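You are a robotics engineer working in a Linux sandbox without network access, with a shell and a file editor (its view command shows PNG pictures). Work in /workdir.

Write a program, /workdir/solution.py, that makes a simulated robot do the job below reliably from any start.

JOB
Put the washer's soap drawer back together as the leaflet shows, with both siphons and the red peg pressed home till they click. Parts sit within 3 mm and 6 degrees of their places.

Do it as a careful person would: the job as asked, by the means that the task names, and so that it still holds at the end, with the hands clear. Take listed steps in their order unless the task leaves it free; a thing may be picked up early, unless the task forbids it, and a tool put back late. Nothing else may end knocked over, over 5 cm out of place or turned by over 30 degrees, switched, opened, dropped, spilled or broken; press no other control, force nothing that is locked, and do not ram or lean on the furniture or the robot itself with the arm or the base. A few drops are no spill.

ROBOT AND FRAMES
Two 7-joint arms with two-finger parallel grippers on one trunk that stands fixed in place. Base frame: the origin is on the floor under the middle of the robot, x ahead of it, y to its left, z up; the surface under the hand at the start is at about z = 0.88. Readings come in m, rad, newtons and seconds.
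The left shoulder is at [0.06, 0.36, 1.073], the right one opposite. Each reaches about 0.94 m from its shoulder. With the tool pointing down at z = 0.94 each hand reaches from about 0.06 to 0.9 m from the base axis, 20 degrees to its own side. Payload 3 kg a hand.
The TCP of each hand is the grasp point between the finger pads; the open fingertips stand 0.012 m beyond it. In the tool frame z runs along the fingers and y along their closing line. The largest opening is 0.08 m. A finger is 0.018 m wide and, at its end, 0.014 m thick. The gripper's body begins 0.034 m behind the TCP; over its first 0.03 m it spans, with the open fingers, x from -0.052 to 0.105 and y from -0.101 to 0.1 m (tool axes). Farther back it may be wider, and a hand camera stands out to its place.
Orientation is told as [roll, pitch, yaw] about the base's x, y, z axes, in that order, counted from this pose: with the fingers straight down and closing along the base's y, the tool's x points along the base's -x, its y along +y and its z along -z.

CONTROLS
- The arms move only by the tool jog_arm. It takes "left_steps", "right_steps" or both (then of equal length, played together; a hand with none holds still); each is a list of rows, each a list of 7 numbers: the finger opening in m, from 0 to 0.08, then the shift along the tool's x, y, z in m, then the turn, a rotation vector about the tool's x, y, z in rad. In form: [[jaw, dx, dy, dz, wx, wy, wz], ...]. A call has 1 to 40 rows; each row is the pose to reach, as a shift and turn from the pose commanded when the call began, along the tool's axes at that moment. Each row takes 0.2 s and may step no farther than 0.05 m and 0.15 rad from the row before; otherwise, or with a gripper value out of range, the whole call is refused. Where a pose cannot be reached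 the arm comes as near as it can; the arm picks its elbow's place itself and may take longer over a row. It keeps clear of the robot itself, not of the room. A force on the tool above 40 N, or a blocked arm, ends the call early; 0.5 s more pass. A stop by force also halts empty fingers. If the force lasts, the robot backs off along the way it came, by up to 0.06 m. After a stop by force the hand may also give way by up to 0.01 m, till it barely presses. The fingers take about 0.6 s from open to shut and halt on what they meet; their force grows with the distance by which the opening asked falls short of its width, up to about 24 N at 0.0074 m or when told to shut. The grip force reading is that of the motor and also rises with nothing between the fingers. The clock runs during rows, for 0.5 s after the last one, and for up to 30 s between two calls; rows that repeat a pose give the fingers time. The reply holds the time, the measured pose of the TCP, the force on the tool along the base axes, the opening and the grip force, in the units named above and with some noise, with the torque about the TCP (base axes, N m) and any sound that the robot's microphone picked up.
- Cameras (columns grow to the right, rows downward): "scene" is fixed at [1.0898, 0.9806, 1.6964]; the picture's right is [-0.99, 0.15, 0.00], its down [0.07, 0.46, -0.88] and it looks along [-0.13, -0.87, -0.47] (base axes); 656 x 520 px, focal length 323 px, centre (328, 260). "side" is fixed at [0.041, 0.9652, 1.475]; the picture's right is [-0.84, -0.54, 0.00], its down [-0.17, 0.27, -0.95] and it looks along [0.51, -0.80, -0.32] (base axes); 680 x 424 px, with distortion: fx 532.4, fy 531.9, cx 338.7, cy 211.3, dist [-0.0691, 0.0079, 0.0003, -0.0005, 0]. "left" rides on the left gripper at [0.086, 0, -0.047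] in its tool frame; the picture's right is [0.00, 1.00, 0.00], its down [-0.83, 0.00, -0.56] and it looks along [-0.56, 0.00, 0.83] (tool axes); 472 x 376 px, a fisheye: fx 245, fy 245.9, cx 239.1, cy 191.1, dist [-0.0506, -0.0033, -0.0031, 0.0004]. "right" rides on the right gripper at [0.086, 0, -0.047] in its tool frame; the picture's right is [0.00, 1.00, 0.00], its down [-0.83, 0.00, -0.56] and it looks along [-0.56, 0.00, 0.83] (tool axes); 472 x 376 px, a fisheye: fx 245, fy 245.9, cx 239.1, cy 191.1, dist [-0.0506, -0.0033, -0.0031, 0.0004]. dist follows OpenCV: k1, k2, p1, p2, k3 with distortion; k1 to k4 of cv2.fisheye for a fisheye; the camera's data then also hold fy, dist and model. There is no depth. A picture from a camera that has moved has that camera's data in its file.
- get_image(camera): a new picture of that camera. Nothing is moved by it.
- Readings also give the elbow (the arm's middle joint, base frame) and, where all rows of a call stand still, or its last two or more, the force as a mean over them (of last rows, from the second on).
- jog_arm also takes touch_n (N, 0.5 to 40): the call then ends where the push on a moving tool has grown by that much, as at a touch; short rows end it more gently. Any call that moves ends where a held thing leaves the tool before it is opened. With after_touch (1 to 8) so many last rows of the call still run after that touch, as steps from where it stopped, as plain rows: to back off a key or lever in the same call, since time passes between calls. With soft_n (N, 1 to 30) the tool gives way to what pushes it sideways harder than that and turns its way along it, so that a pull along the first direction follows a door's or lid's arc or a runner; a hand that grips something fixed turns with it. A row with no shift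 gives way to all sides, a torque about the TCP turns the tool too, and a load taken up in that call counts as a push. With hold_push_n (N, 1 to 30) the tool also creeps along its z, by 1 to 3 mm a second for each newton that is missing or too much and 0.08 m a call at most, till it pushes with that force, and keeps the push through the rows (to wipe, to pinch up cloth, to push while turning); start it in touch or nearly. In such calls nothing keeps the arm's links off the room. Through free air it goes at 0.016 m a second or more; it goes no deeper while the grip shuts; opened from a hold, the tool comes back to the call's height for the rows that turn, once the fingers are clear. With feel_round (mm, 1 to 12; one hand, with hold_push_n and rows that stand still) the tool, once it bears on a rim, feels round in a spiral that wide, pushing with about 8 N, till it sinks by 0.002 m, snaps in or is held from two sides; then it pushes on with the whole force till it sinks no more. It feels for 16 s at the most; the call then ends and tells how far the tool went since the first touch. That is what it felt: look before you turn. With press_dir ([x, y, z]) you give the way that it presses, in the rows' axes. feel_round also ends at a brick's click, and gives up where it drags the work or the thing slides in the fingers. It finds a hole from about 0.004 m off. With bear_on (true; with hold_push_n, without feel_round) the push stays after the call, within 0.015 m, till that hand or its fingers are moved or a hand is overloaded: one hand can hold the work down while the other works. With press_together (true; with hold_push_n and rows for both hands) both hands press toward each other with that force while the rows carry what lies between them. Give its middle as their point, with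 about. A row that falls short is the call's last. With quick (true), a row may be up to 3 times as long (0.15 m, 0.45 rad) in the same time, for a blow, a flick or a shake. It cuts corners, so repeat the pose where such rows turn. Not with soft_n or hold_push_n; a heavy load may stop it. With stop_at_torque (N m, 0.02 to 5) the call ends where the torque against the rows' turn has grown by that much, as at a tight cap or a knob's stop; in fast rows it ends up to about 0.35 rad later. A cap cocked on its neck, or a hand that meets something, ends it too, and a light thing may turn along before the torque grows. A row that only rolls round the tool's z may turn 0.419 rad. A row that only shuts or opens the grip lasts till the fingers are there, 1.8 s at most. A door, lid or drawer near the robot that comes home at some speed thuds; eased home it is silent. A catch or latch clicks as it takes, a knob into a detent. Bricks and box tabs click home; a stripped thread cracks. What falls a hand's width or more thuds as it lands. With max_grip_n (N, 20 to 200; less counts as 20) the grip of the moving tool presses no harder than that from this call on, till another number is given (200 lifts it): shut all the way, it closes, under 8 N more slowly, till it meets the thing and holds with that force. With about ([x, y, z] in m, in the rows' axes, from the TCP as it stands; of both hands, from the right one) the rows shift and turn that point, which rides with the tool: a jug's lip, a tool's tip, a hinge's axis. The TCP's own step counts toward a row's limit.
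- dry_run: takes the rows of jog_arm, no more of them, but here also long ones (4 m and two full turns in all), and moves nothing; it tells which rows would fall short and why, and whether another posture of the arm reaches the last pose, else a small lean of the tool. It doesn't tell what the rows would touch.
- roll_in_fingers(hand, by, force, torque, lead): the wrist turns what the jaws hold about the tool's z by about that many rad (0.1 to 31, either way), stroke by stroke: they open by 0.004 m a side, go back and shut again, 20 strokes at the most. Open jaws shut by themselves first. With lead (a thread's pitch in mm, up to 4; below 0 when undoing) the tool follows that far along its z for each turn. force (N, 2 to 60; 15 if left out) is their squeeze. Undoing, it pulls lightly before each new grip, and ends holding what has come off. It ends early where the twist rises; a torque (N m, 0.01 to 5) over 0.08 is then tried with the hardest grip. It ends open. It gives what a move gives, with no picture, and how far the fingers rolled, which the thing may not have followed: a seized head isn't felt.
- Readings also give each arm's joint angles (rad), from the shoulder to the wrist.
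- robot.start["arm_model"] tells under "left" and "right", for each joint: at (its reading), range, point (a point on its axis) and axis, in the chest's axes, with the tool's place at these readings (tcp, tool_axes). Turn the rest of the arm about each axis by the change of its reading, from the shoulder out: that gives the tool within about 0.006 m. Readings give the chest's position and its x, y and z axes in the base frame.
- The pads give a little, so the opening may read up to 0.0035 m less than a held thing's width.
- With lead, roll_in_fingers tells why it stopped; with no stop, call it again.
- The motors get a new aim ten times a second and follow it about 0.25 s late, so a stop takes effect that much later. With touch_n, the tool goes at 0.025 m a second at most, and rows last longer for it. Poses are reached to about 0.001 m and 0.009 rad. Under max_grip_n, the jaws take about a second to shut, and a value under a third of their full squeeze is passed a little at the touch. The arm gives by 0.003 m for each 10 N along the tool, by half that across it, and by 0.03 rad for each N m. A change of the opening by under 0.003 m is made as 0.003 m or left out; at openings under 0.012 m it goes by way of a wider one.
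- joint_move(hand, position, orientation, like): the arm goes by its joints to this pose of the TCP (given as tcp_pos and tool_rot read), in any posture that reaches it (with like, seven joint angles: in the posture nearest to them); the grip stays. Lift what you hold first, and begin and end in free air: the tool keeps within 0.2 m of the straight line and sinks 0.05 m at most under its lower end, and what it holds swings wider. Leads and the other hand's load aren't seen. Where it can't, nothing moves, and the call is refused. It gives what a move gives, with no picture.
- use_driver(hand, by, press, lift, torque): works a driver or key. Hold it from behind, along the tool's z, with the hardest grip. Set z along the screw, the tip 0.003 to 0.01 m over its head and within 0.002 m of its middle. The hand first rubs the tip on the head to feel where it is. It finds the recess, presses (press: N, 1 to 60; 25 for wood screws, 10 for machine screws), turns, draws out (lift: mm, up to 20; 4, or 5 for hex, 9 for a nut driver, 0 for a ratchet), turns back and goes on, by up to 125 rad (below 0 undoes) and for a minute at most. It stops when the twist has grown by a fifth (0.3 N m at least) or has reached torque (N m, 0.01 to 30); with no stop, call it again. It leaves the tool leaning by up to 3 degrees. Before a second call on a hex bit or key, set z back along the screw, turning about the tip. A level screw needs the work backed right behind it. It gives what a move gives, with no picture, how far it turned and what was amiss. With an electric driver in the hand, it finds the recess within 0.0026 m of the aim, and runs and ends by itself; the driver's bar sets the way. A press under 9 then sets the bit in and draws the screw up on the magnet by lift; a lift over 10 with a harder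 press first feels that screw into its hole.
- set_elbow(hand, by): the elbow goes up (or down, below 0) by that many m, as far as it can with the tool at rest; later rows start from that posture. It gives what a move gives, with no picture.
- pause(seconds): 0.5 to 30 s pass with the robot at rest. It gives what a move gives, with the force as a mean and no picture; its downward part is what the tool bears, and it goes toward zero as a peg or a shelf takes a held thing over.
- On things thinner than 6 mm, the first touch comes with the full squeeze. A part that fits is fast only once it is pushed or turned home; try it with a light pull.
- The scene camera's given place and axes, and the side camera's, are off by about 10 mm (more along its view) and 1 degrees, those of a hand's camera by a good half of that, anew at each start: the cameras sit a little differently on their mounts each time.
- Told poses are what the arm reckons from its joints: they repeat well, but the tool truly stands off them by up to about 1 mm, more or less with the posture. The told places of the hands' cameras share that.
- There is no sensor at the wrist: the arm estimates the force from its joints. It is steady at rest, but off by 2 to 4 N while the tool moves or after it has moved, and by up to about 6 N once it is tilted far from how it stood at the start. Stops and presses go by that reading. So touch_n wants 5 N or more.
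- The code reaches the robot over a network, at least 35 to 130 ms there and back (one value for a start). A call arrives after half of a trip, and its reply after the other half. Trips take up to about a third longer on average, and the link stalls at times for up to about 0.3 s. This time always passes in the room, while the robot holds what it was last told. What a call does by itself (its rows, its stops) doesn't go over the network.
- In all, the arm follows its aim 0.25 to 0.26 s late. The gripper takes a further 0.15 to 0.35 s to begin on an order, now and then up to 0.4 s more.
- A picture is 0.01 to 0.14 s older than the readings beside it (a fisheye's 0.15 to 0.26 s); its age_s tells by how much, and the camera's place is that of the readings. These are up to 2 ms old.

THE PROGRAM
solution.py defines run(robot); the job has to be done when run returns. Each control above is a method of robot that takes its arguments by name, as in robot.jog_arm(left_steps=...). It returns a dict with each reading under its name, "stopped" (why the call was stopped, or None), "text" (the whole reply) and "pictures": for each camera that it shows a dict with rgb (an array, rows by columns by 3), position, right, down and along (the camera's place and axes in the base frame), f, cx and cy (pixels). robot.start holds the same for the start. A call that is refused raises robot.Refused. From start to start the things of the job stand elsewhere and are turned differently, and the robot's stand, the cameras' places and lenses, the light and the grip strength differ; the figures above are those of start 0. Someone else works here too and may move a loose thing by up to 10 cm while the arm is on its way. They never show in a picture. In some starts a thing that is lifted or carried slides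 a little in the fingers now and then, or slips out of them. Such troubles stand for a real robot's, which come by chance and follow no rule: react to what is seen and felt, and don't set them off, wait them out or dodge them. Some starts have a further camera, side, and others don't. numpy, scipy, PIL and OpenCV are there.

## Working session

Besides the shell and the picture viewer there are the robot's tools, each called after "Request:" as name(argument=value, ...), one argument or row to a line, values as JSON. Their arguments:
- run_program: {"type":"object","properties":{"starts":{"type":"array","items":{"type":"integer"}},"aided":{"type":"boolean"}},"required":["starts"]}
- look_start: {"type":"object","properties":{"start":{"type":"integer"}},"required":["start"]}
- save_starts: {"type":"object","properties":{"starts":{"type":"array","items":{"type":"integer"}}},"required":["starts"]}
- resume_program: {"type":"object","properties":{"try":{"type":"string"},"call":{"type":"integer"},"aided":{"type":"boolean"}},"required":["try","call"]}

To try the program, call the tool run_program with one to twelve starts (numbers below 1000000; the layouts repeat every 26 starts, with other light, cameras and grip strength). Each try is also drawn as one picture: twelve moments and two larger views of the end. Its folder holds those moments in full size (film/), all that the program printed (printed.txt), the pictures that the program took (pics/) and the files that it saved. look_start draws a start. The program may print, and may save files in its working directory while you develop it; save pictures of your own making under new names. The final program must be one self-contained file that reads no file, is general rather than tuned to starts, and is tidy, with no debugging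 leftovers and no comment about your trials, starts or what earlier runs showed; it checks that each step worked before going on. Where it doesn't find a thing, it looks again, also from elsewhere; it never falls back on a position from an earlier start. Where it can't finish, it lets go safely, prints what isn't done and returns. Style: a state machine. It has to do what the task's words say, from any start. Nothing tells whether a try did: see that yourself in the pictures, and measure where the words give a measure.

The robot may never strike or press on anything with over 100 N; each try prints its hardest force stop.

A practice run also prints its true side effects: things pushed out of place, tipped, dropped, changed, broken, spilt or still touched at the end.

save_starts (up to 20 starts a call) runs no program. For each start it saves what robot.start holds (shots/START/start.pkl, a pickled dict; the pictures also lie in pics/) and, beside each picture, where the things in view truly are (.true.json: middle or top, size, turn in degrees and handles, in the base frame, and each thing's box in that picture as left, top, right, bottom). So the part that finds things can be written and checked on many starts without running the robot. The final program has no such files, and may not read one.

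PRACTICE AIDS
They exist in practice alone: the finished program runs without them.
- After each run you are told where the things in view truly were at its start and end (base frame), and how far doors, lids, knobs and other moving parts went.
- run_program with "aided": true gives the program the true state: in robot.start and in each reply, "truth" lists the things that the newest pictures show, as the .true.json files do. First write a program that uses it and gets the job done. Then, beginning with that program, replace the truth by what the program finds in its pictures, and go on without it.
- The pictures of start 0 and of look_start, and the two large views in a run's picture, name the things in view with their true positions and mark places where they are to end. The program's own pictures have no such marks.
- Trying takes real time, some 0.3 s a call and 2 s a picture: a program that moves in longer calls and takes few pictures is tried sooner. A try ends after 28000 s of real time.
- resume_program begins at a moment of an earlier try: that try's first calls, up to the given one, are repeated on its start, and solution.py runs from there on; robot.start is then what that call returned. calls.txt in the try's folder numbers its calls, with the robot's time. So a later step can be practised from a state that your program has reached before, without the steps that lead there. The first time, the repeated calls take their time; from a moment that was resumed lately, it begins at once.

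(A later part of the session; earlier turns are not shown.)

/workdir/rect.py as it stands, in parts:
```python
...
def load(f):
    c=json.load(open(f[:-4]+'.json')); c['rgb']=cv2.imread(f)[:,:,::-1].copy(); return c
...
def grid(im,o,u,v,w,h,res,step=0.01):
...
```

View /workdir/v/a.png

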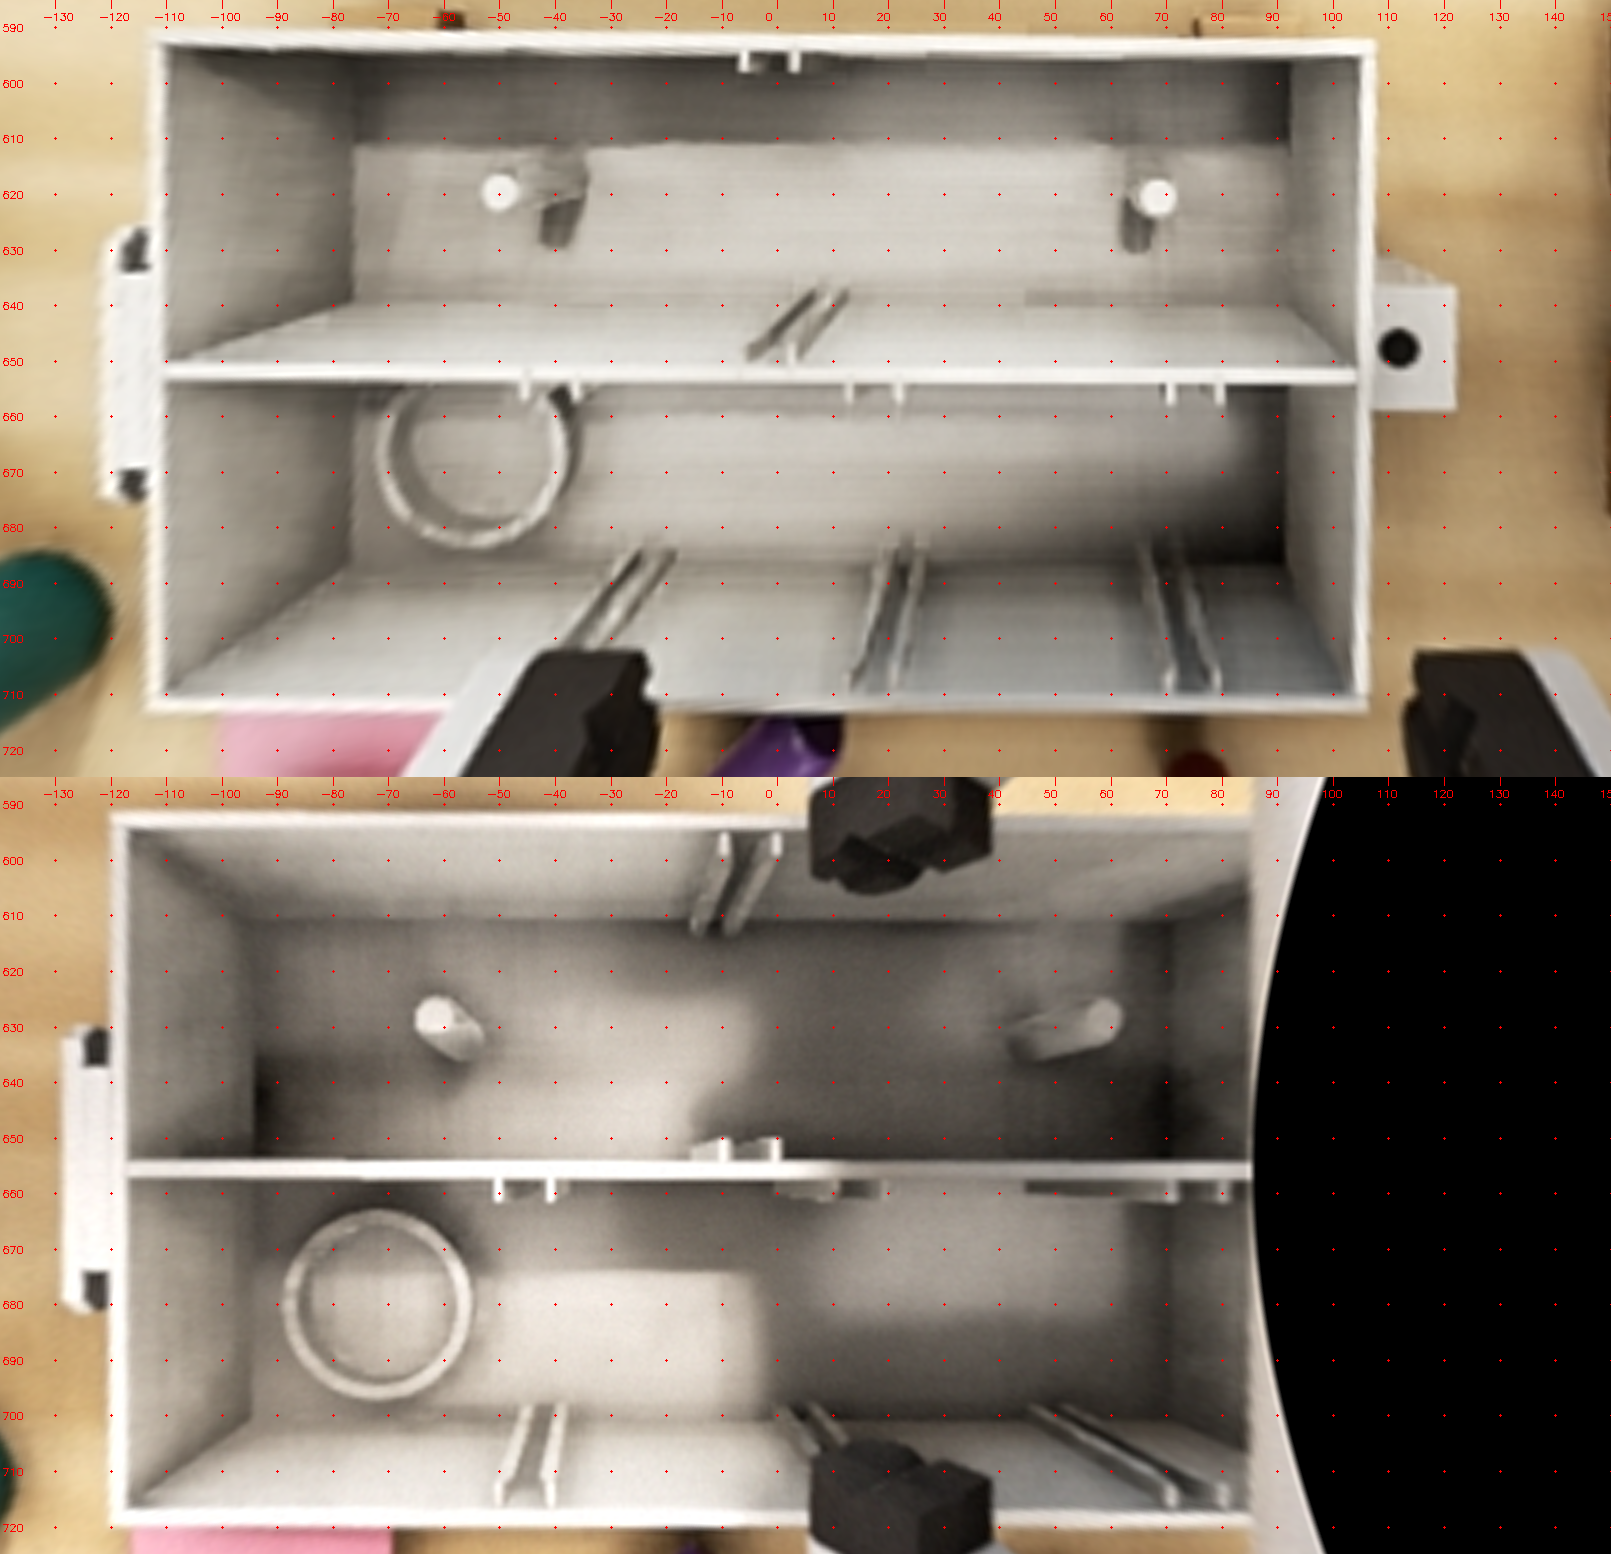

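```bash
cd /workdir; cat > dev/fit0.py <<'E'
"""dev: parametric fit of geometry + hand-eye"""
import sys,glob,json,cv2,numpy as np,pickle
from scipy.spatial.transform import Rotation as Rot
from scipy.optimize import least_squares
from scipy.ndimage import map_coordinates
def T_(R=np.eye(3),p=(0,0,0)):
    T=np.eye(4);T[:3,:3]=R;T[:3,3]=p;return T
def ex(v): return T_(Rot.from_rotvec(v[3:6]).as_matrix(),v[:3])
def ap(T,P): return P@T[:3,:3].T+T[:3,3]
def rz(a): return Rot.from_euler('z',a).as_matrix()
class V:
    def __init__(s,f):
        c=json.load(open(f[:-4]+'.json')); s.f=f; s.c=c; s.rgb=cv2.imread(f)[:,:,::-1].copy()
        Rm=np.array([c['right'],c['down'],c['along']]).T; u,_,vt=np.linalg.svd(Rm)
        s.T0=T_(u@vt,c['position']); s.T=s.T0.copy(); s.hand='left' if 'left' in f else 'right'
        s.img=cv2.GaussianBlur(s.rgb.astype(np.float32),(0,0),0.6)
        m=np.ones(s.rgb.shape[:2],np.uint8)
        cv2.fillPoly(m,[np.array([(40,376),(50,310),(95,250),(160,250),(165,320),(130,350),(240,358),(345,350),(315,315),(318,250),(380,250),(430,305),(440,376)])],0)
        yy,xx=np.mgrid[:376,:472]; m[np.hypot(xx-239,yy-191)>238]=0; m[:4]=0;m[:,:4]=0;m[:,-4:]=0
        s.ok=m
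    def proj(s,P,T=None):
        T=s.T if T is None else T; c=s.c
        q=(P-T[:3,3])@T[:3,:3]
        r=np.hypot(q[...,0],q[...,1])+1e-12; th=np.arctan2(r,q[...,2]); k=c['dist']; t2=th*th
        td=th*(1+t2*(k[0]+t2*(k[1]+t2*(k[2]+t2*k[3]))))
        return np.stack([c['cx']+c['f']*td*q[...,0]/r,c['cy']+c['fy']*td*q[...,1]/r],-1)
    def valid(s,uv):
        i=np.round(uv).astype(int); g=(i[:,0]>=0)&(i[:,0]<472)&(i[:,1]>=0)&(i[:,1]<376)
        g[g]=s.ok[i[g,1],i[g,0]]>0; return g
    def prof(s,uv,n,d):
        q=(uv[:,None]+d[None,:,None]*n[:,None]).astype(np.float32)
        return cv2.remap(s.img,q[...,0],q[...,1],cv2.INTER_CUBIC,borderMode=cv2.BORDER_REPLICATE)
    def plane(s,T,w,h,res):
        a,b=np.meshgrid((np.arange(int(w/res))+.5)*res-w/2,(np.arange(int(h/res))+.5)*res-h/2)
        uv=s.proj(ap(T,np.stack([a,b,0*a],-1))).astype(np.float32)
        return cv2.remap(s.rgb,uv[...,0],uv[...,1],cv2.INTER_CUBIC)
def hidden(boxes,eye,P,eps=0.0006):
    d=eye-P; d/=np.linalg.norm(d,axis=1)[:,None]; d=np.where(abs(d)<1e-9,1e-9,d)
    B=np.array(boxes); a=(B[None,:,0]+5e-5-P[:,None])/d[:,None]; b=(B[None,:,1]-5e-5-P[:,None])/d[:,None]
    t0=np.minimum(a,b).max(2); t1=np.maximum(a,b).min(2)
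    return ((t1>np.maximum(t0,eps))).any(1)
def line(a,b,n):
    a=np.array(a,float);b=np.array(b,float); f=(np.arange(n)+.5)/n
    return a+f[:,None]*(b-a),np.tile((b-a)/np.linalg.norm(b-a),(n,1))
def circ(c,r,n):
    a=np.arange(n)*2*np.pi/n; z=0*a
    return np.array(c)+r*np.stack([np.cos(a),np.sin(a),z],1),np.stack([-np.sin(a),np.cos(a),z],1)
def measure(v,P,Tn,rng,thr=5):
    uv=v.proj(P); t=v.proj(P+Tn*1e-4)-uv; t/=np.linalg.norm(t,axis=1)[:,None]+1e-12; n=np.stack([-t[:,1],t[:,0]],1)
    d=np.arange(-rng-.75,rng+.76,.25); pr=sum(v.prof(uv+t*k,n,d) for k in(-1,0,1))/3
    g=np.linalg.norm(pr[:,4:]-pr[:,:-4],axis=2); d=d[2:-2]
    pk=(g[:,1:-1]>=g[:,:-2])&(g[:,1:-1]>g[:,2:]); sc=g[:,1:-1]*pk*np.exp(-.5*(d[1:-1]/rng)**2)
    k=sc.argmax(1)+1; i=np.arange(len(k)); a,b,c=g[i,k-1],g[i,k],g[i,k+1]
    off=d[k]+.25*np.clip(.5*(a-c)/(a-2*b+c-1e-9),-1,1)
    return uv+off[:,None]*n,n,np.clip((b*(sc.max(1)>0)-thr)/15,0,1)*v.valid(uv)
E
cat > dev/fitbody.py <<'E'
from fit0 import *
G=dict(L=113,W=63,H=46,t=3,tm=3,sl=24,sw=12,sh=30,hx=125,hr=3.8,nw=19,nd=4.5,hw=25,hd=8,th=46,
 p1x=-72,p1y=-30.5,p2x=62,p2y=-30.5,pr=3.8,ph=30,rx=81,ry=30.5,ri=18.5,ro=22,rh=9,fl=3)
def model(g):
    g=type('G',(),{k:v/1000 for k,v in g.items()}); L,W,H,t=g.L,g.W,g.H,g.t; E=[]
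    for s in(1,-1):
        E+=[line((-L,s*W,H),(L,s*W,H),50),line((s*L,-W,H),(s*L,W,H),30)]
        E+=[line((-L+.004,s*(W-t),H),(L-.004,s*(W-t),H),50),line((-L+.004,s*g.tm/2,H),(L-.004,s*g.tm/2,H),50)]
        for q in(1,-1):
            E+=[line((q*(L-t),s*.003,H),(q*(L-t),s*(W-.004),H),14),line((q*L,s*W,0.008),(q*L,s*W,H),8)]
        E+=[line((-L+.03,s*W,0),(L-.03,s*W,0),20)]
        E+=[line((-L-g.sl,s*g.sw,g.sh),(-L,s*g.sw,g.sh),8),line((-L-g.sl,s*g.sw,0),(-L-g.sl,s*g.sw,g.sh),8)]
        E+=[line((L+.001,s*g.nw,g.th),(L+g.nd-.001,s*g.nw,g.th),3),line((L+g.nd+.001,s*g.hw,g.th),(L+g.hd-.001,s*g.hw,g.th),3),line((L+g.hd,s*g.hw,0.003),(L+g.hd,s*g.hw,g.th),10),line((L+g.nd,s*(g.nw+.001),g.th),(L+g.nd,s*(g.hw-.001),g.th),3)]
    E+=[line((-L-g.sl,-g.sw,g.sh),(-L-g.sl,g.sw,g.sh),8),circ((-g.hx,0,g.sh),g.hr,14),line((L+g.hd,-g.hw,g.th),(L+g.hd,g.hw,g.th),16)]
    E+=[circ((g.p1x,g.p1y,g.ph),g.pr,12),circ((g.p2x,g.p2y,g.ph),g.pr,12),circ((g.rx,g.ry,g.rh),g.ri,30),circ((g.rx,g.ry,g.rh),g.ro,30)]
    B=[((-L,W-t,0),(L,W,H)),((-L,-W,0),(L,-W+t,H)),((-L,-g.tm/2,0),(L,g.tm/2,H)),((-L,-W,0),(-L+t,W,H)),((L-t,-W,0),(L,W,H)),((-L,-W,0),(L,W,g.fl)),
       ((-L-g.sl,-g.sw,0),(-L,g.sw,g.sh)),((L,-g.nw,0),(L+g.nd,g.nw,g.th)),((L+g.nd,-g.hw,0),(L+g.hd,g.hw,g.th))]
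    return np.vstack([e[0] for e in E]),np.vstack([e[1] for e in E]),B
def getviews():
    fs=sorted(glob.glob('../runs/005_start0/pics/*left.png'))[10:]+sorted(glob.glob('../runs/006_start0/pics/*left.png'))[1:]+sorted(glob.glob('../runs/006_start0/pics/*right.png'))[1:]
    return [V(f) for f in fs]
if __name__=='__main__':
    vs=getviews()
    Tb0=T_(rz(-np.pi/2),(0.655,0,0.889))
    he={'left':np.zeros(6),'right':np.zeros(6)}; bp={'left':np.zeros(6),'right':np.zeros(6)}
    P,Tn,B=model(G)
    # coarse 2D shift per view, then hand-eye
    obs=[]
    for v in vs:
        Pw=ap(Tb0,P); vis=~hidden(B,ap(np.linalg.inv(Tb0),v.T[:3,3]),P); uv=v.proj(Pw); vis&=v.valid(uv)
        t=v.proj(Pw+Tn@Tb0[:3,:3].T*1e-4)-uv; t/=np.linalg.norm(t,axis=1)[:,None]; n=np.stack([-t[:,1],t[:,0]],1)
        gx=cv2.Sobel(v.img,-1,1,0); gy=cv2.Sobel(v.img,-1,0,1); best=(0,)
        for dx in range(-16,17):
            for dy in range(-16,17):
                i=np.clip(np.round(uv[vis]+[dx,dy]).astype(int),0,[471,375])
                s=np.sqrt(np.linalg.norm(gx[i[:,1],i[:,0]]*n[vis,:1]+gy[i[:,1],i[:,0]]*n[vis,1:],axis=1)).mean()
                if s>best[0]: best=(s,dx,dy)
        print(v.f[-13:],vis.sum(),best); obs.append((v,Pw[vis],uv[vis]+best[1:]))
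    for h in he:
        f=lambda x: np.concatenate([(v.proj(Pw,v.T0@ex(x))-uv).ravel() for v,Pw,uv in obs if v.hand==h and len(Pw)>200]+[x/np.array([.005]*3+[.01]*3)*20])
        he[h]=least_squares(f,np.zeros(6),loss='soft_l1',x_scale=1e-3).x; print(h,he[h])
    keys=[k for k in G if k not in('fl',)]
    for it,rng in enumerate((6,5,4,3,3,2,2,2,1.5,1.5,1.5,1.5)):
        P,Tn,B=model(G); M=[]
        for v in vs:
            v.T=v.T0@ex(he[v.hand]); Tb=Tb0@ex(bp[v.hand])
            vis=~hidden(B,ap(np.linalg.inv(Tb),v.T[:3,3]),P)
            uv,n,w=measure(v,ap(Tb,P),Tn@Tb[:3,:3].T,rng); w=w*vis; i=np.where(w>0)[0]; M.append((v,i,uv[i],n[i],w[i]))
        ks=keys if it>=3 else []
        def f(x):
            g=dict(G); g.update({k:x[24+j]*1000 for j,k in enumerate(ks)}); P,_,_=model(g); r=[]
            for v,i,uv,n,w in M:
                o=0 if v.hand=='left' else 12
                r.append(w*((v.proj(ap(Tb0@ex(x[o+6:o+12]),P[i]),v.T0@ex(x[o:o+6]))-uv)*n).sum(1))
            r.append(np.array([(g[k]-G[k])*.05 for k in ks]))
            return np.concatenate(r)
        x0=np.concatenate([he['left'],bp['left'],he['right'],bp['right'],[G[k]/1000 for k in ks]])
        s=least_squares(f,x0,loss='cauchy',f_scale=0.4 if it>3 else 1,x_scale=1e-3,max_nfev=12); x=s.x
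        he['left'],bp['left'],he['right'],bp['right']=x[:24].reshape(4,6); G.update({k:x[24+j]*1000 for j,k in enumerate(ks)})
        print(it,len(s.fun),np.median(abs(s.fun)))
    np.set_printoptions(precision=2,suppress=True)
    print({k:round(float(v),2) for k,v in G.items()}); print(x[:24].reshape(4,6)*1000)
    pickle.dump((he,bp,G),open('cal0.pkl','wb'))
    ims=[]
    for v in [vs[1],vs[7],vs[18],vs[22]]:
        v.T=v.T0@ex(he[v.hand]); Tb=Tb0@ex(bp[v.hand]); P,Tn,B=model(G); vis=~hidden(B,ap(np.linalg.inv(Tb),v.T[:3,3]),P)
        im=cv2.resize(v.rgb,None,fx=2,fy=2,interpolation=cv2.INTER_CUBIC)
        for u in v.proj(ap(Tb,P[vis])): cv2.circle(im,tuple(np.round((u*2+.5)*8).astype(int).tolist()),8,(255,0,0),-1,cv2.LINE_AA,3)
        ims.append(im)
    cv2.imwrite('../v/a.png',np.vstack([np.hstack(ims[:2]),np.hstack(ims[2:])])[:,:,::-1])
E
cd dev; time python3 fitbody.py
```

```text
/026_left.png 514 (np.float64(13.723732124231129), 2, -2)
/029_left.png 512 (np.float64(13.254546430402856), -7, -1)
/031_left.png 487 (np.float64(12.46659623173194), 0, -3)
/033_left.png 502 (np.float64(12.81965946040757), -2, -4)
/035_left.png 506 (np.float64(13.568200178422485), -4, -6)
/038_left.png 476 (np.float64(11.880623164365177), 0, -6)
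/040_left.png 458 (np.float64(12.998708876156858), -4, -5)
/046_left.png 414 (np.float64(15.256503236969161), -3, -5)
/049_left.png 308 (np.float64(15.06603606875852), -3, -3)
/051_left.png 491 (np.float64(15.926383877567222), -5, -6)
/053_left.png 73 (np.float64(12.519121951014272), -5, -5)
/056_left.png 276 (np.float64(17.166318997163653), 0, -3)
/058_left.png 315 (np.float64(15.352286975688807), 0, -3)
/060_left.png 101 (np.float64(17.355737475713404), 0, 3)
/063_left.png 153 (np.float64(14.586013373426976), -7, 0)
/065_left.png 350 (np.float64(14.219334526144204), 1, -3)
/068_left.png 293 (np.float64(15.140430402052546), 1, -6)
/070_left.png 295 (np.float64(15.872115023017413), 1, -5)
005_right.png 427 (np.float64(14.25937276337569), 0, -1)
007_right.png 367 (np.float64(14.208999669385602), 0, -9)
009_right.png 307 (np.float64(14.43519228769798), -2, -12)
012_right.png 489 (np.float64(14.959341526011318), -1, -2)
014_right.png 261 (np.float64(16.960313308675453), -2, -11)
016_right.png 365 (np.float64(15.552248581189488), -1, -9)
018_right.png 378 (np.float64(14.347718737795889), -1, -7)
021_right.png 381 (np.float64(14.52151701931255), -1, -6)
023_right.png 393 (np.float64(14.314810389936593), -1, -7)
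026_right.png 1 (np.float64(26.198022287743704), 16, 13)
028_right.png 33 (np.float64(19.393966389220857), 2, -6)
030_right.png 182 (np.float64(17.66596948541718), 0, -6)
033_right.png 124 (np.float64(16.91779617318465), 1, -5)
035_right.png 317 (np.float64(15.437505869698926), 0, -5)
037_right.png 99 (np.float64(18.54592594049669), 0, -3)
040_right.png 379 (np.float64(16.67992731114655), 1, -6)
042_right.png 226 (np.float64(14.154642070235559), 1, -9)
left [ 0.0004552   0.00134408 -0.00173394 -0.01036335  0.00619929 -0.00056073]
right [ 0.00056597  0.00240102  0.00049736 -0.01641408 -0.00012488 -0.00162374]
0 11470 0.9142710777301317
1 11430 0.8319011395895538
2 11408 0.6675854243244084
3 11331 0.4789392224923661
4 11409 0.4558123826641531
5 11260 0.39467882842567176
6 11324 0.3835877039227762
7 11332 0.38651729902694587
8 11074 0.36401383581129276
9 11053 0.36059470706943025
10 11036 0.36068663378847754
11 11040 0.3599804165653996
{'L': 113.04, 'W': 62.94, 'H': 44.85, 't': 3.14, 'tm': 3.12, 'sl': 23.81, 'sw': 12.97, 'sh': 28.96, 'hx': 125.05, 'hr': 3.94, 'nw': 18.08, 'nd': 4.56, 'hw': 25.87, 'hd': 8.39, 'th': 44.66, 'p1x': -74.8, 'p1y': -30.93, 'p2x': 60.21, 'p2y': -30.89, 'pr': 3.59, 'ph': 28.04, 'rx': 78.21, 'ry': 31.07, 'ri': 18.3, 'ro': 21.56, 'rh': 9.93, 'fl': 3.0}
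[[ 0.01  0.41 -3.99 -7.27 16.14 -4.92]
 [ 0.21 -0.23 -0.2   2.22  2.18  0.1 ]
 [-0.48  4.67  2.85 -4.08  0.48 -2.82]
 [ 0.05  0.95  1.14 -1.72  4.68  1.  ]]
real	0m21.194s
user	0m34.205s
sys	0m0.324s
```

View /workdir/v/a.png

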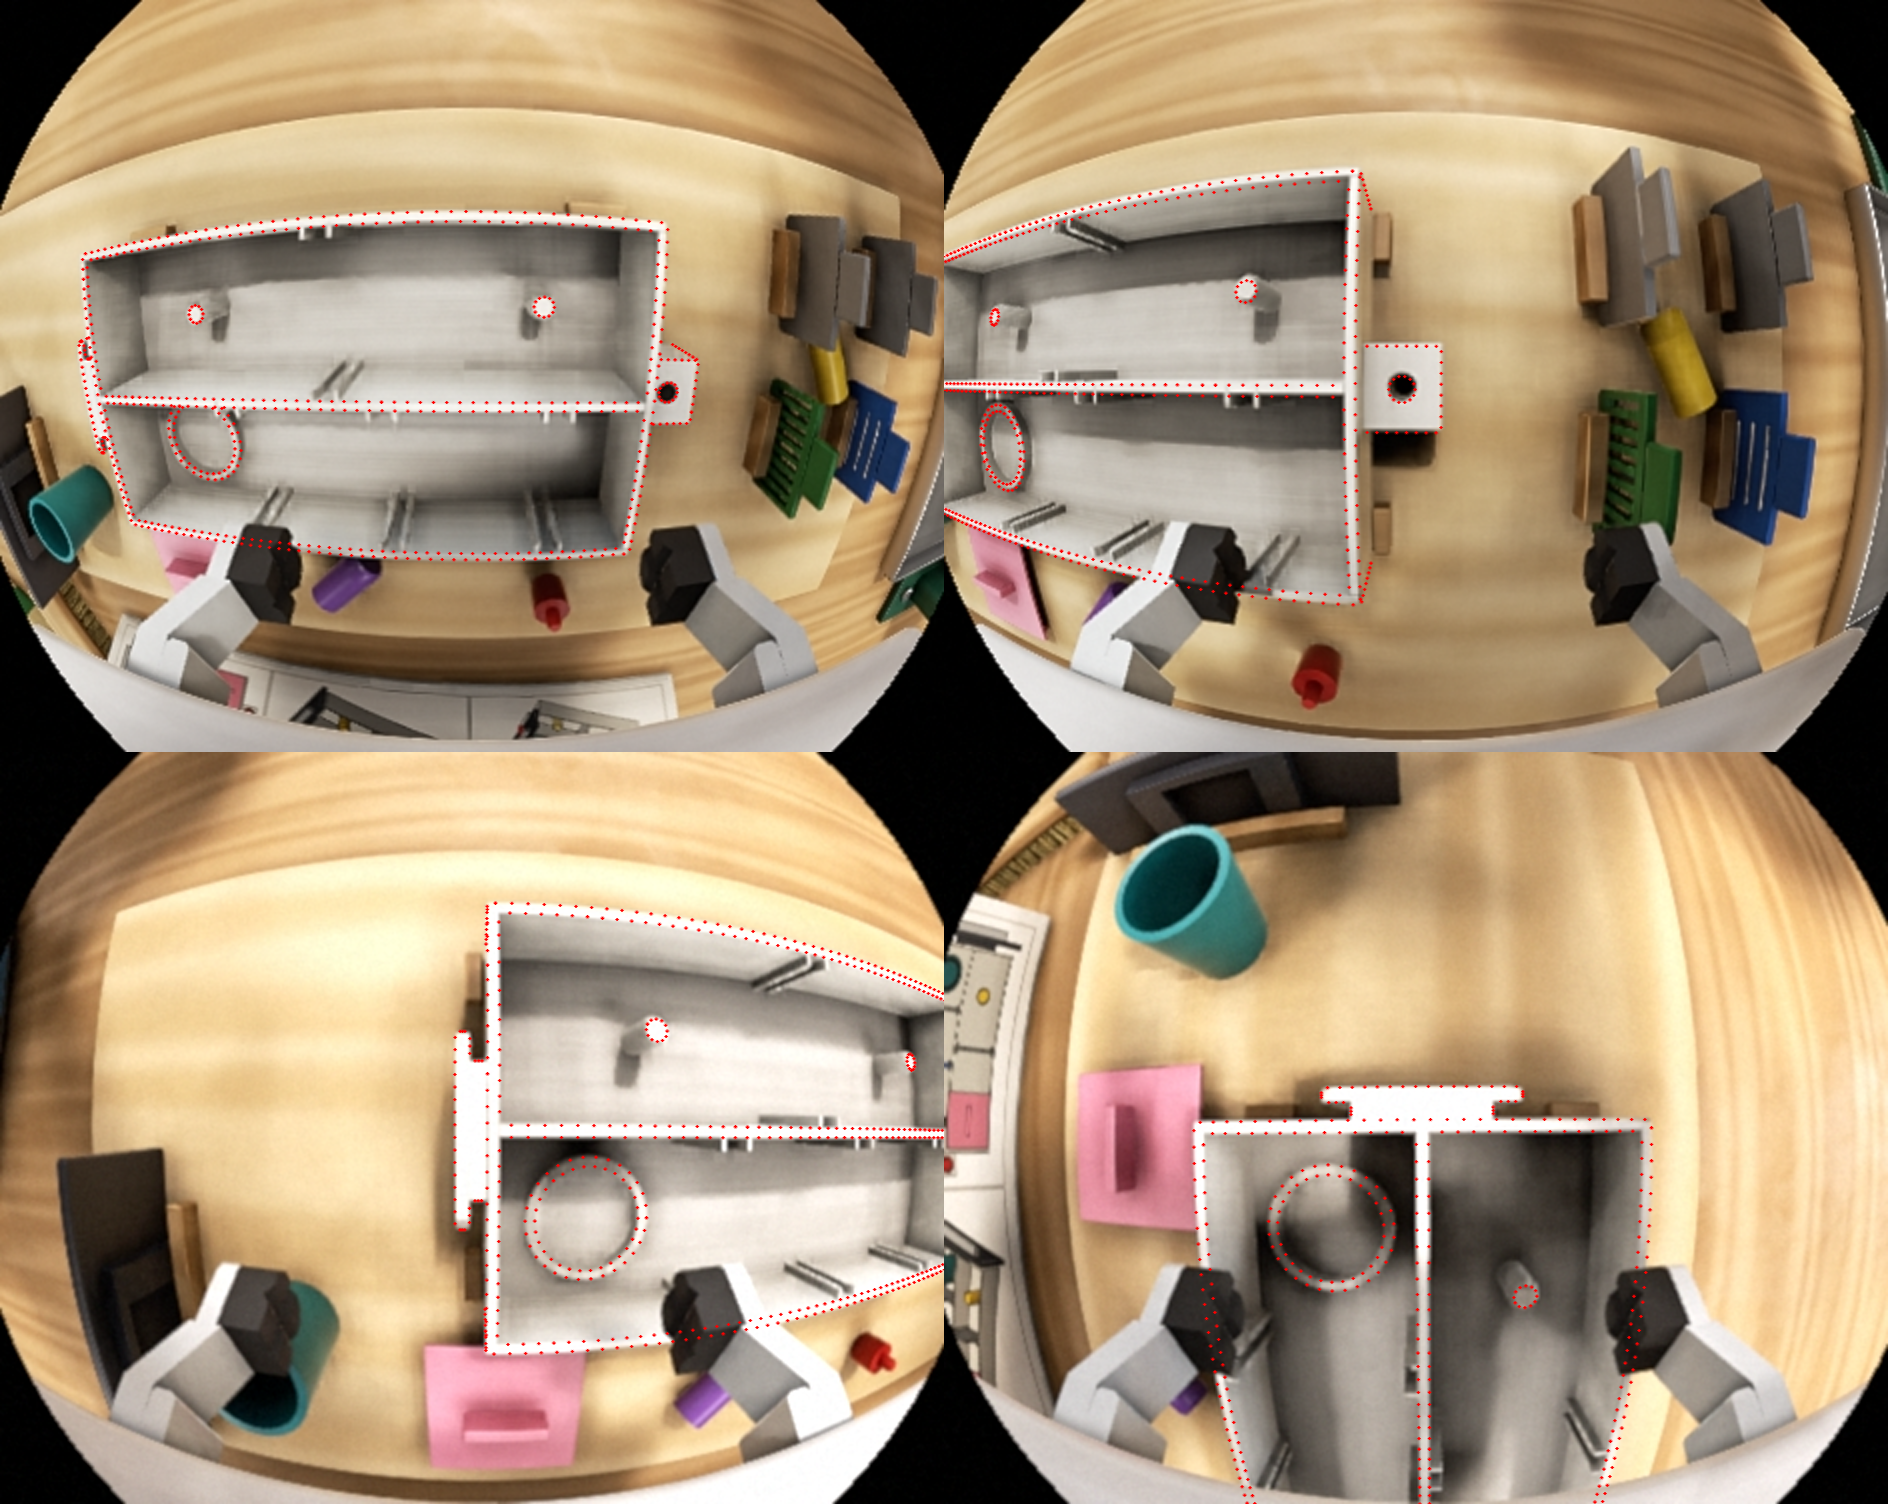

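```bash
cd /workdir/dev; cat > fitbody2.py <<'E'
from fitbody import *
import fitbody
from scipy.sparse import lil_matrix
np.set_printoptions(precision=2,suppress=True,linewidth=150)
he,bp,G=pickle.load(open('cal0.pkl','rb'))
vs=getviews(); Tb=T_(rz(-np.pi/2),(0.655,0,0.889))
keys=[k for k in G if k!='fl']; G['fl']=3
pv=np.zeros((len(vs),6))
for it,rng in enumerate((3,2,2,1.5,1.5,1.5,1.5,1.5)):
    P,Tn,B=model(G); M=[]
    for j,v in enumerate(vs):
        v.T=v.T0@ex(he[v.hand])@ex(pv[j])
        vis=~hidden(B,ap(np.linalg.inv(Tb),v.T[:3,3]),P)
        uv,n,w=measure(v,ap(Tb,P),Tn@Tb[:3,:3].T,rng); w=w*vis; i=np.where(w>0)[0]; M.append((v,i,uv[i],n[i],w[i]))
    nk=len(keys)
    def f(x):
        g=dict(G); g.update({k:x[12+j]*1000 for j,k in enumerate(keys)}); P,_,_=model(g); r=[]; Pw=ap(Tb,P); q=x[12+nk:].reshape(-1,6)
        for j,(v,i,uv,n,w) in enumerate(M):
            o=0 if v.hand=='left' else 6
            r.append(w*((v.proj(Pw[i],v.T0@ex(x[o:o+6])@ex(q[j]))-uv)*n).sum(1))
        r.append((q/np.array([.0005]*3+[.002]*3)*.3).ravel())
        r.append(np.array([(g[k]-G[k])*.05 for k in keys]))
        return np.concatenate(r)
    x=np.concatenate([he['left'],he['right'],[G[k]/1000 for k in keys],pv.ravel()])
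    nres=sum(len(m[1]) for m in M); idx=np.concatenate([np.full(len(m[1]),j) for j,m in enumerate(M)]+[np.repeat(np.arange(len(vs)),6),np.full(nk,-1)])
    for k in range(3):
        r=f(x); J=np.zeros((len(r),len(x)))
        for a in range(12+nk):
            y=x.copy(); y[a]+=1e-6; J[:,a]=(f(y)-r)/1e-6
        for a in range(6):
            y=x.copy(); y[12+nk+a::6]+=1e-6; d=(f(y)-r)/1e-6; m=idx>=0; J[np.where(m)[0],12+nk+a+6*idx[m]]=d[m]
        w=np.ones(len(r)); w[:nres]=1/(1+(r[:nres]/.3)**2)
        x=x-np.linalg.solve(J.T@(J*w[:,None]),J.T@(r*w))
    he['left'],he['right']=x[:12].reshape(2,6); G.update({k:x[12+j]*1000 for j,k in enumerate(keys)}); pv=x[12+nk:].reshape(-1,6)
    print(it,np.median(abs(r[:nres])))
print({k:round(float(v),2) for k,v in G.items()}); print(x[:12].reshape(2,6)*1000)
for v,q in zip(vs,pv): v.T=v.T0@ex(he[v.hand])@ex(q); print(v.f[-13:],q*1000)
pickle.dump({v.f:v.T for v in vs},open('cal1.pkl','wb')); pickle.dump(he,open('he0.pkl','wb'))
E
time python3 fitbody2.py
```

```text
0 0.26569628613915786
1 0.17692352764948535
2 0.17478231589718327
3 0.17115118509084637
4 0.17261329090708133
5 0.17247968155776988
6 0.16983237920269834
7 0.17131528625207912
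{'L': 113.17, 'W': 63.13, 'H': 44.75, 't': 3.09, 'tm': 3.17, 'sl': 23.87, 'sw': 12.96, 'sh': 28.72, 'hx': 125.17, 'hr': 4.03, 'nw': 18.09, 'nd': 4.6, 'hw': 25.93, 'hd': 8.39, 'th': 44.73, 'p1x': -75.07, 'p1y': -31.0, 'p2x': 60.18, 'p2y': -31.0, 'pr': 3.58, 'ph': 27.95, 'rx': 78.3, 'ry': 31.1, 'ri': 18.32, 'ro': 21.63, 'rh': 9.69, 'fl': 3.0}
[[ 0.92  0.46 -4.32 -6.89 12.95 -5.36]
 [ 0.44  4.62  3.3  -1.19 -1.56 -2.85]]
/026_left.png [ 0.59  0.33 -0.98  0.54 -4.69 -0.99]
/029_left.png [0.17 0.12 0.75 0.01 2.55 0.48]
/031_left.png [-0.38 -0.25 -0.22 -0.45 -1.2   0.67]
/033_left.png [-0.04  0.31 -0.13 -2.1  -0.34 -0.44]
/035_left.png [-0.62  0.34  0.06 -0.45 -1.71 -1.22]
/038_left.png [-0.05  0.6   0.09  0.03  0.64  2.21]
/040_left.png [-0.24  0.15  0.16  1.17  1.24  0.5 ]
/046_left.png [-0.18  1.35  1.08  0.67 -0.06  0.16]
/049_left.png [-0.97 -0.27  0.43  0.52  0.34 -0.9 ]
/051_left.png [-0.06 -0.66  0.14 -1.75  0.98 -1.7 ]
/053_left.png [ 0.22 -0.88 -0.5   1.09  0.14  0.68]
/056_left.png [ 0.02  0.13  0.63  0.58  0.73 -0.99]
/058_left.png [ 0.5  -0.31  0.26  0.89  1.15 -0.62]
/060_left.png [ 0.04 -0.35 -0.88 -0.23 -1.34  1.19]
/063_left.png [ 0.56  0.11 -0.81 -0.87 -1.29  2.36]
/065_left.png [-0.1  -0.65  0.15 -0.94  1.23  1.21]
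/068_left.png [ 0.45  0.07 -0.33 -1.03  1.07 -1.37]
/070_left.png [ 0.07 -0.15  0.1   2.32  0.57 -1.23]
005_right.png [-0.4  -0.71  0.06 -0.76 -1.8  -0.53]
007_right.png [ 0.01 -0.63 -0.15  0.64 -1.47 -0.98]
009_right.png [ 0.5   0.54  0.13  1.03  1.74 -0.01]
012_right.png [ 0.2   0.43 -0.15  1.97  1.5  -0.65]
014_right.png [ 0.36  0.44  0.   -0.59  0.81  0.69]
016_right.png [ 0.31  0.55  0.11 -0.14  1.1   0.72]
018_right.png [ 0.31  0.61  0.83 -1.27  0.84  0.86]
021_right.png [ 0.04  0.43  0.24 -0.32  1.14  1.89]
023_right.png [ 0.47  0.79  0.23  0.43 -0.68  1.44]
026_right.png [0. 0. 0. 0. 0. 0.]
028_right.png [-0.78 -0.79  0.16 -0.04 -1.09 -2.16]
030_right.png [-0.64 -0.33 -0.62 -2.3   0.63 -0.28]
033_right.png [-0.6  -0.85 -0.26  0.16 -0.3  -1.88]
035_right.png [ 0.91  0.28 -0.36  2.95  0.2  -2.5 ]
037_right.png [ 0.87 -0.13  0.04 -0.23 -0.02  0.58]
040_right.png [-0.1  -0.12 -0.19  0.66 -2.26  0.88]
042_right.png [-1.45 -0.51 -0.07 -2.18 -0.34  1.93]
real	0m4.481s
user	0m7.267s
sys	0m0.128s
```

```bash
cd /workdir/dev; cat > rv.py <<'E'
from fit0 import *
import sys; sys.path.insert(0,'..')
from rect import grid
cal=pickle.load(open('cal1.pkl','rb'))
def view(name):
    f=[k for k in cal if k.endswith(name+'.png')]; f=f[0] if name[:3] in('029','031','033','035','038') and 'left' in name else f[-1]
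    v=V(f); v.T=cal[f]; return v
def rv(name,o,u,w,W,H,res,gamma=1,step=0.005):
    v=view(name); u=np.array(u,float); w=np.array(w,float)
    im=v.plane(T_(np.stack([u,w,np.cross(u,w)],1),o),W,H,res); im=(255*(im/255.)**gamma).astype(np.uint8)
    return grid(im,o,u,w,W,H,res,step)
E
python3 - <<'E'
from rv import *
a=rv('018_right',[0.655,0.02,0.934],[0,1,0],[1,0,0],0.16,0.135,0.00016,2,0.01)
b=rv('038_left',[0.715,0.02,0.915],[0,1,0],[0,0,-1],0.16,0.06,0.00016,1,0.01)
c=rv('038_left',[0.6535,0.02,0.915],[0,1,0],[0,0,-1],0.16,0.06,0.00016,1,0.01)
d=rv('046_left',[0.655,0.06,0.934],[0,1,0],[1,0,0],0.12,0.135,0.00016,1.5,0.01)
r=np.vstack([b,c]); r=np.vstack([r,np.zeros((a.shape[0]-r.shape[0],r.shape[1],3),np.uint8)])
cv2.imwrite('../v/a.png',np.hstack([a,r])[:,:,::-1])
E
cd ..; python3 - <<'E'
import cv2,numpy as np
R='runs/006_start0/pics/'
L=[(R+'026_right.png',(100,110,360,270)),(R+'028_right.png',(100,70,360,280)),(R+'042_right.png',(80,230,340,376)),(R+'005_right.png',(0,170,200,376)),(R+'033_right.png',(150,30,350,290)),(R+'035_right.png',(150,60,350,270))]
S=np.zeros((1500,1950,3),np.uint8)
for k,(f,c) in enumerate(L):
    im=cv2.imread(f)[c[1]:c[3],c[0]:c[2]]; im=(255*(im/255.)**0.55).astype(np.uint8); im=cv2.resize(im,None,fx=2.5,fy=2.5,interpolation=cv2.INTER_CUBIC)
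    S[k//3*650:k//3*650+im.shape[0],k%3*650:k%3*650+im.shape[1]]=im
cv2.imwrite('v/b.png',S[:1300])
E
```

```text
(no output)
```

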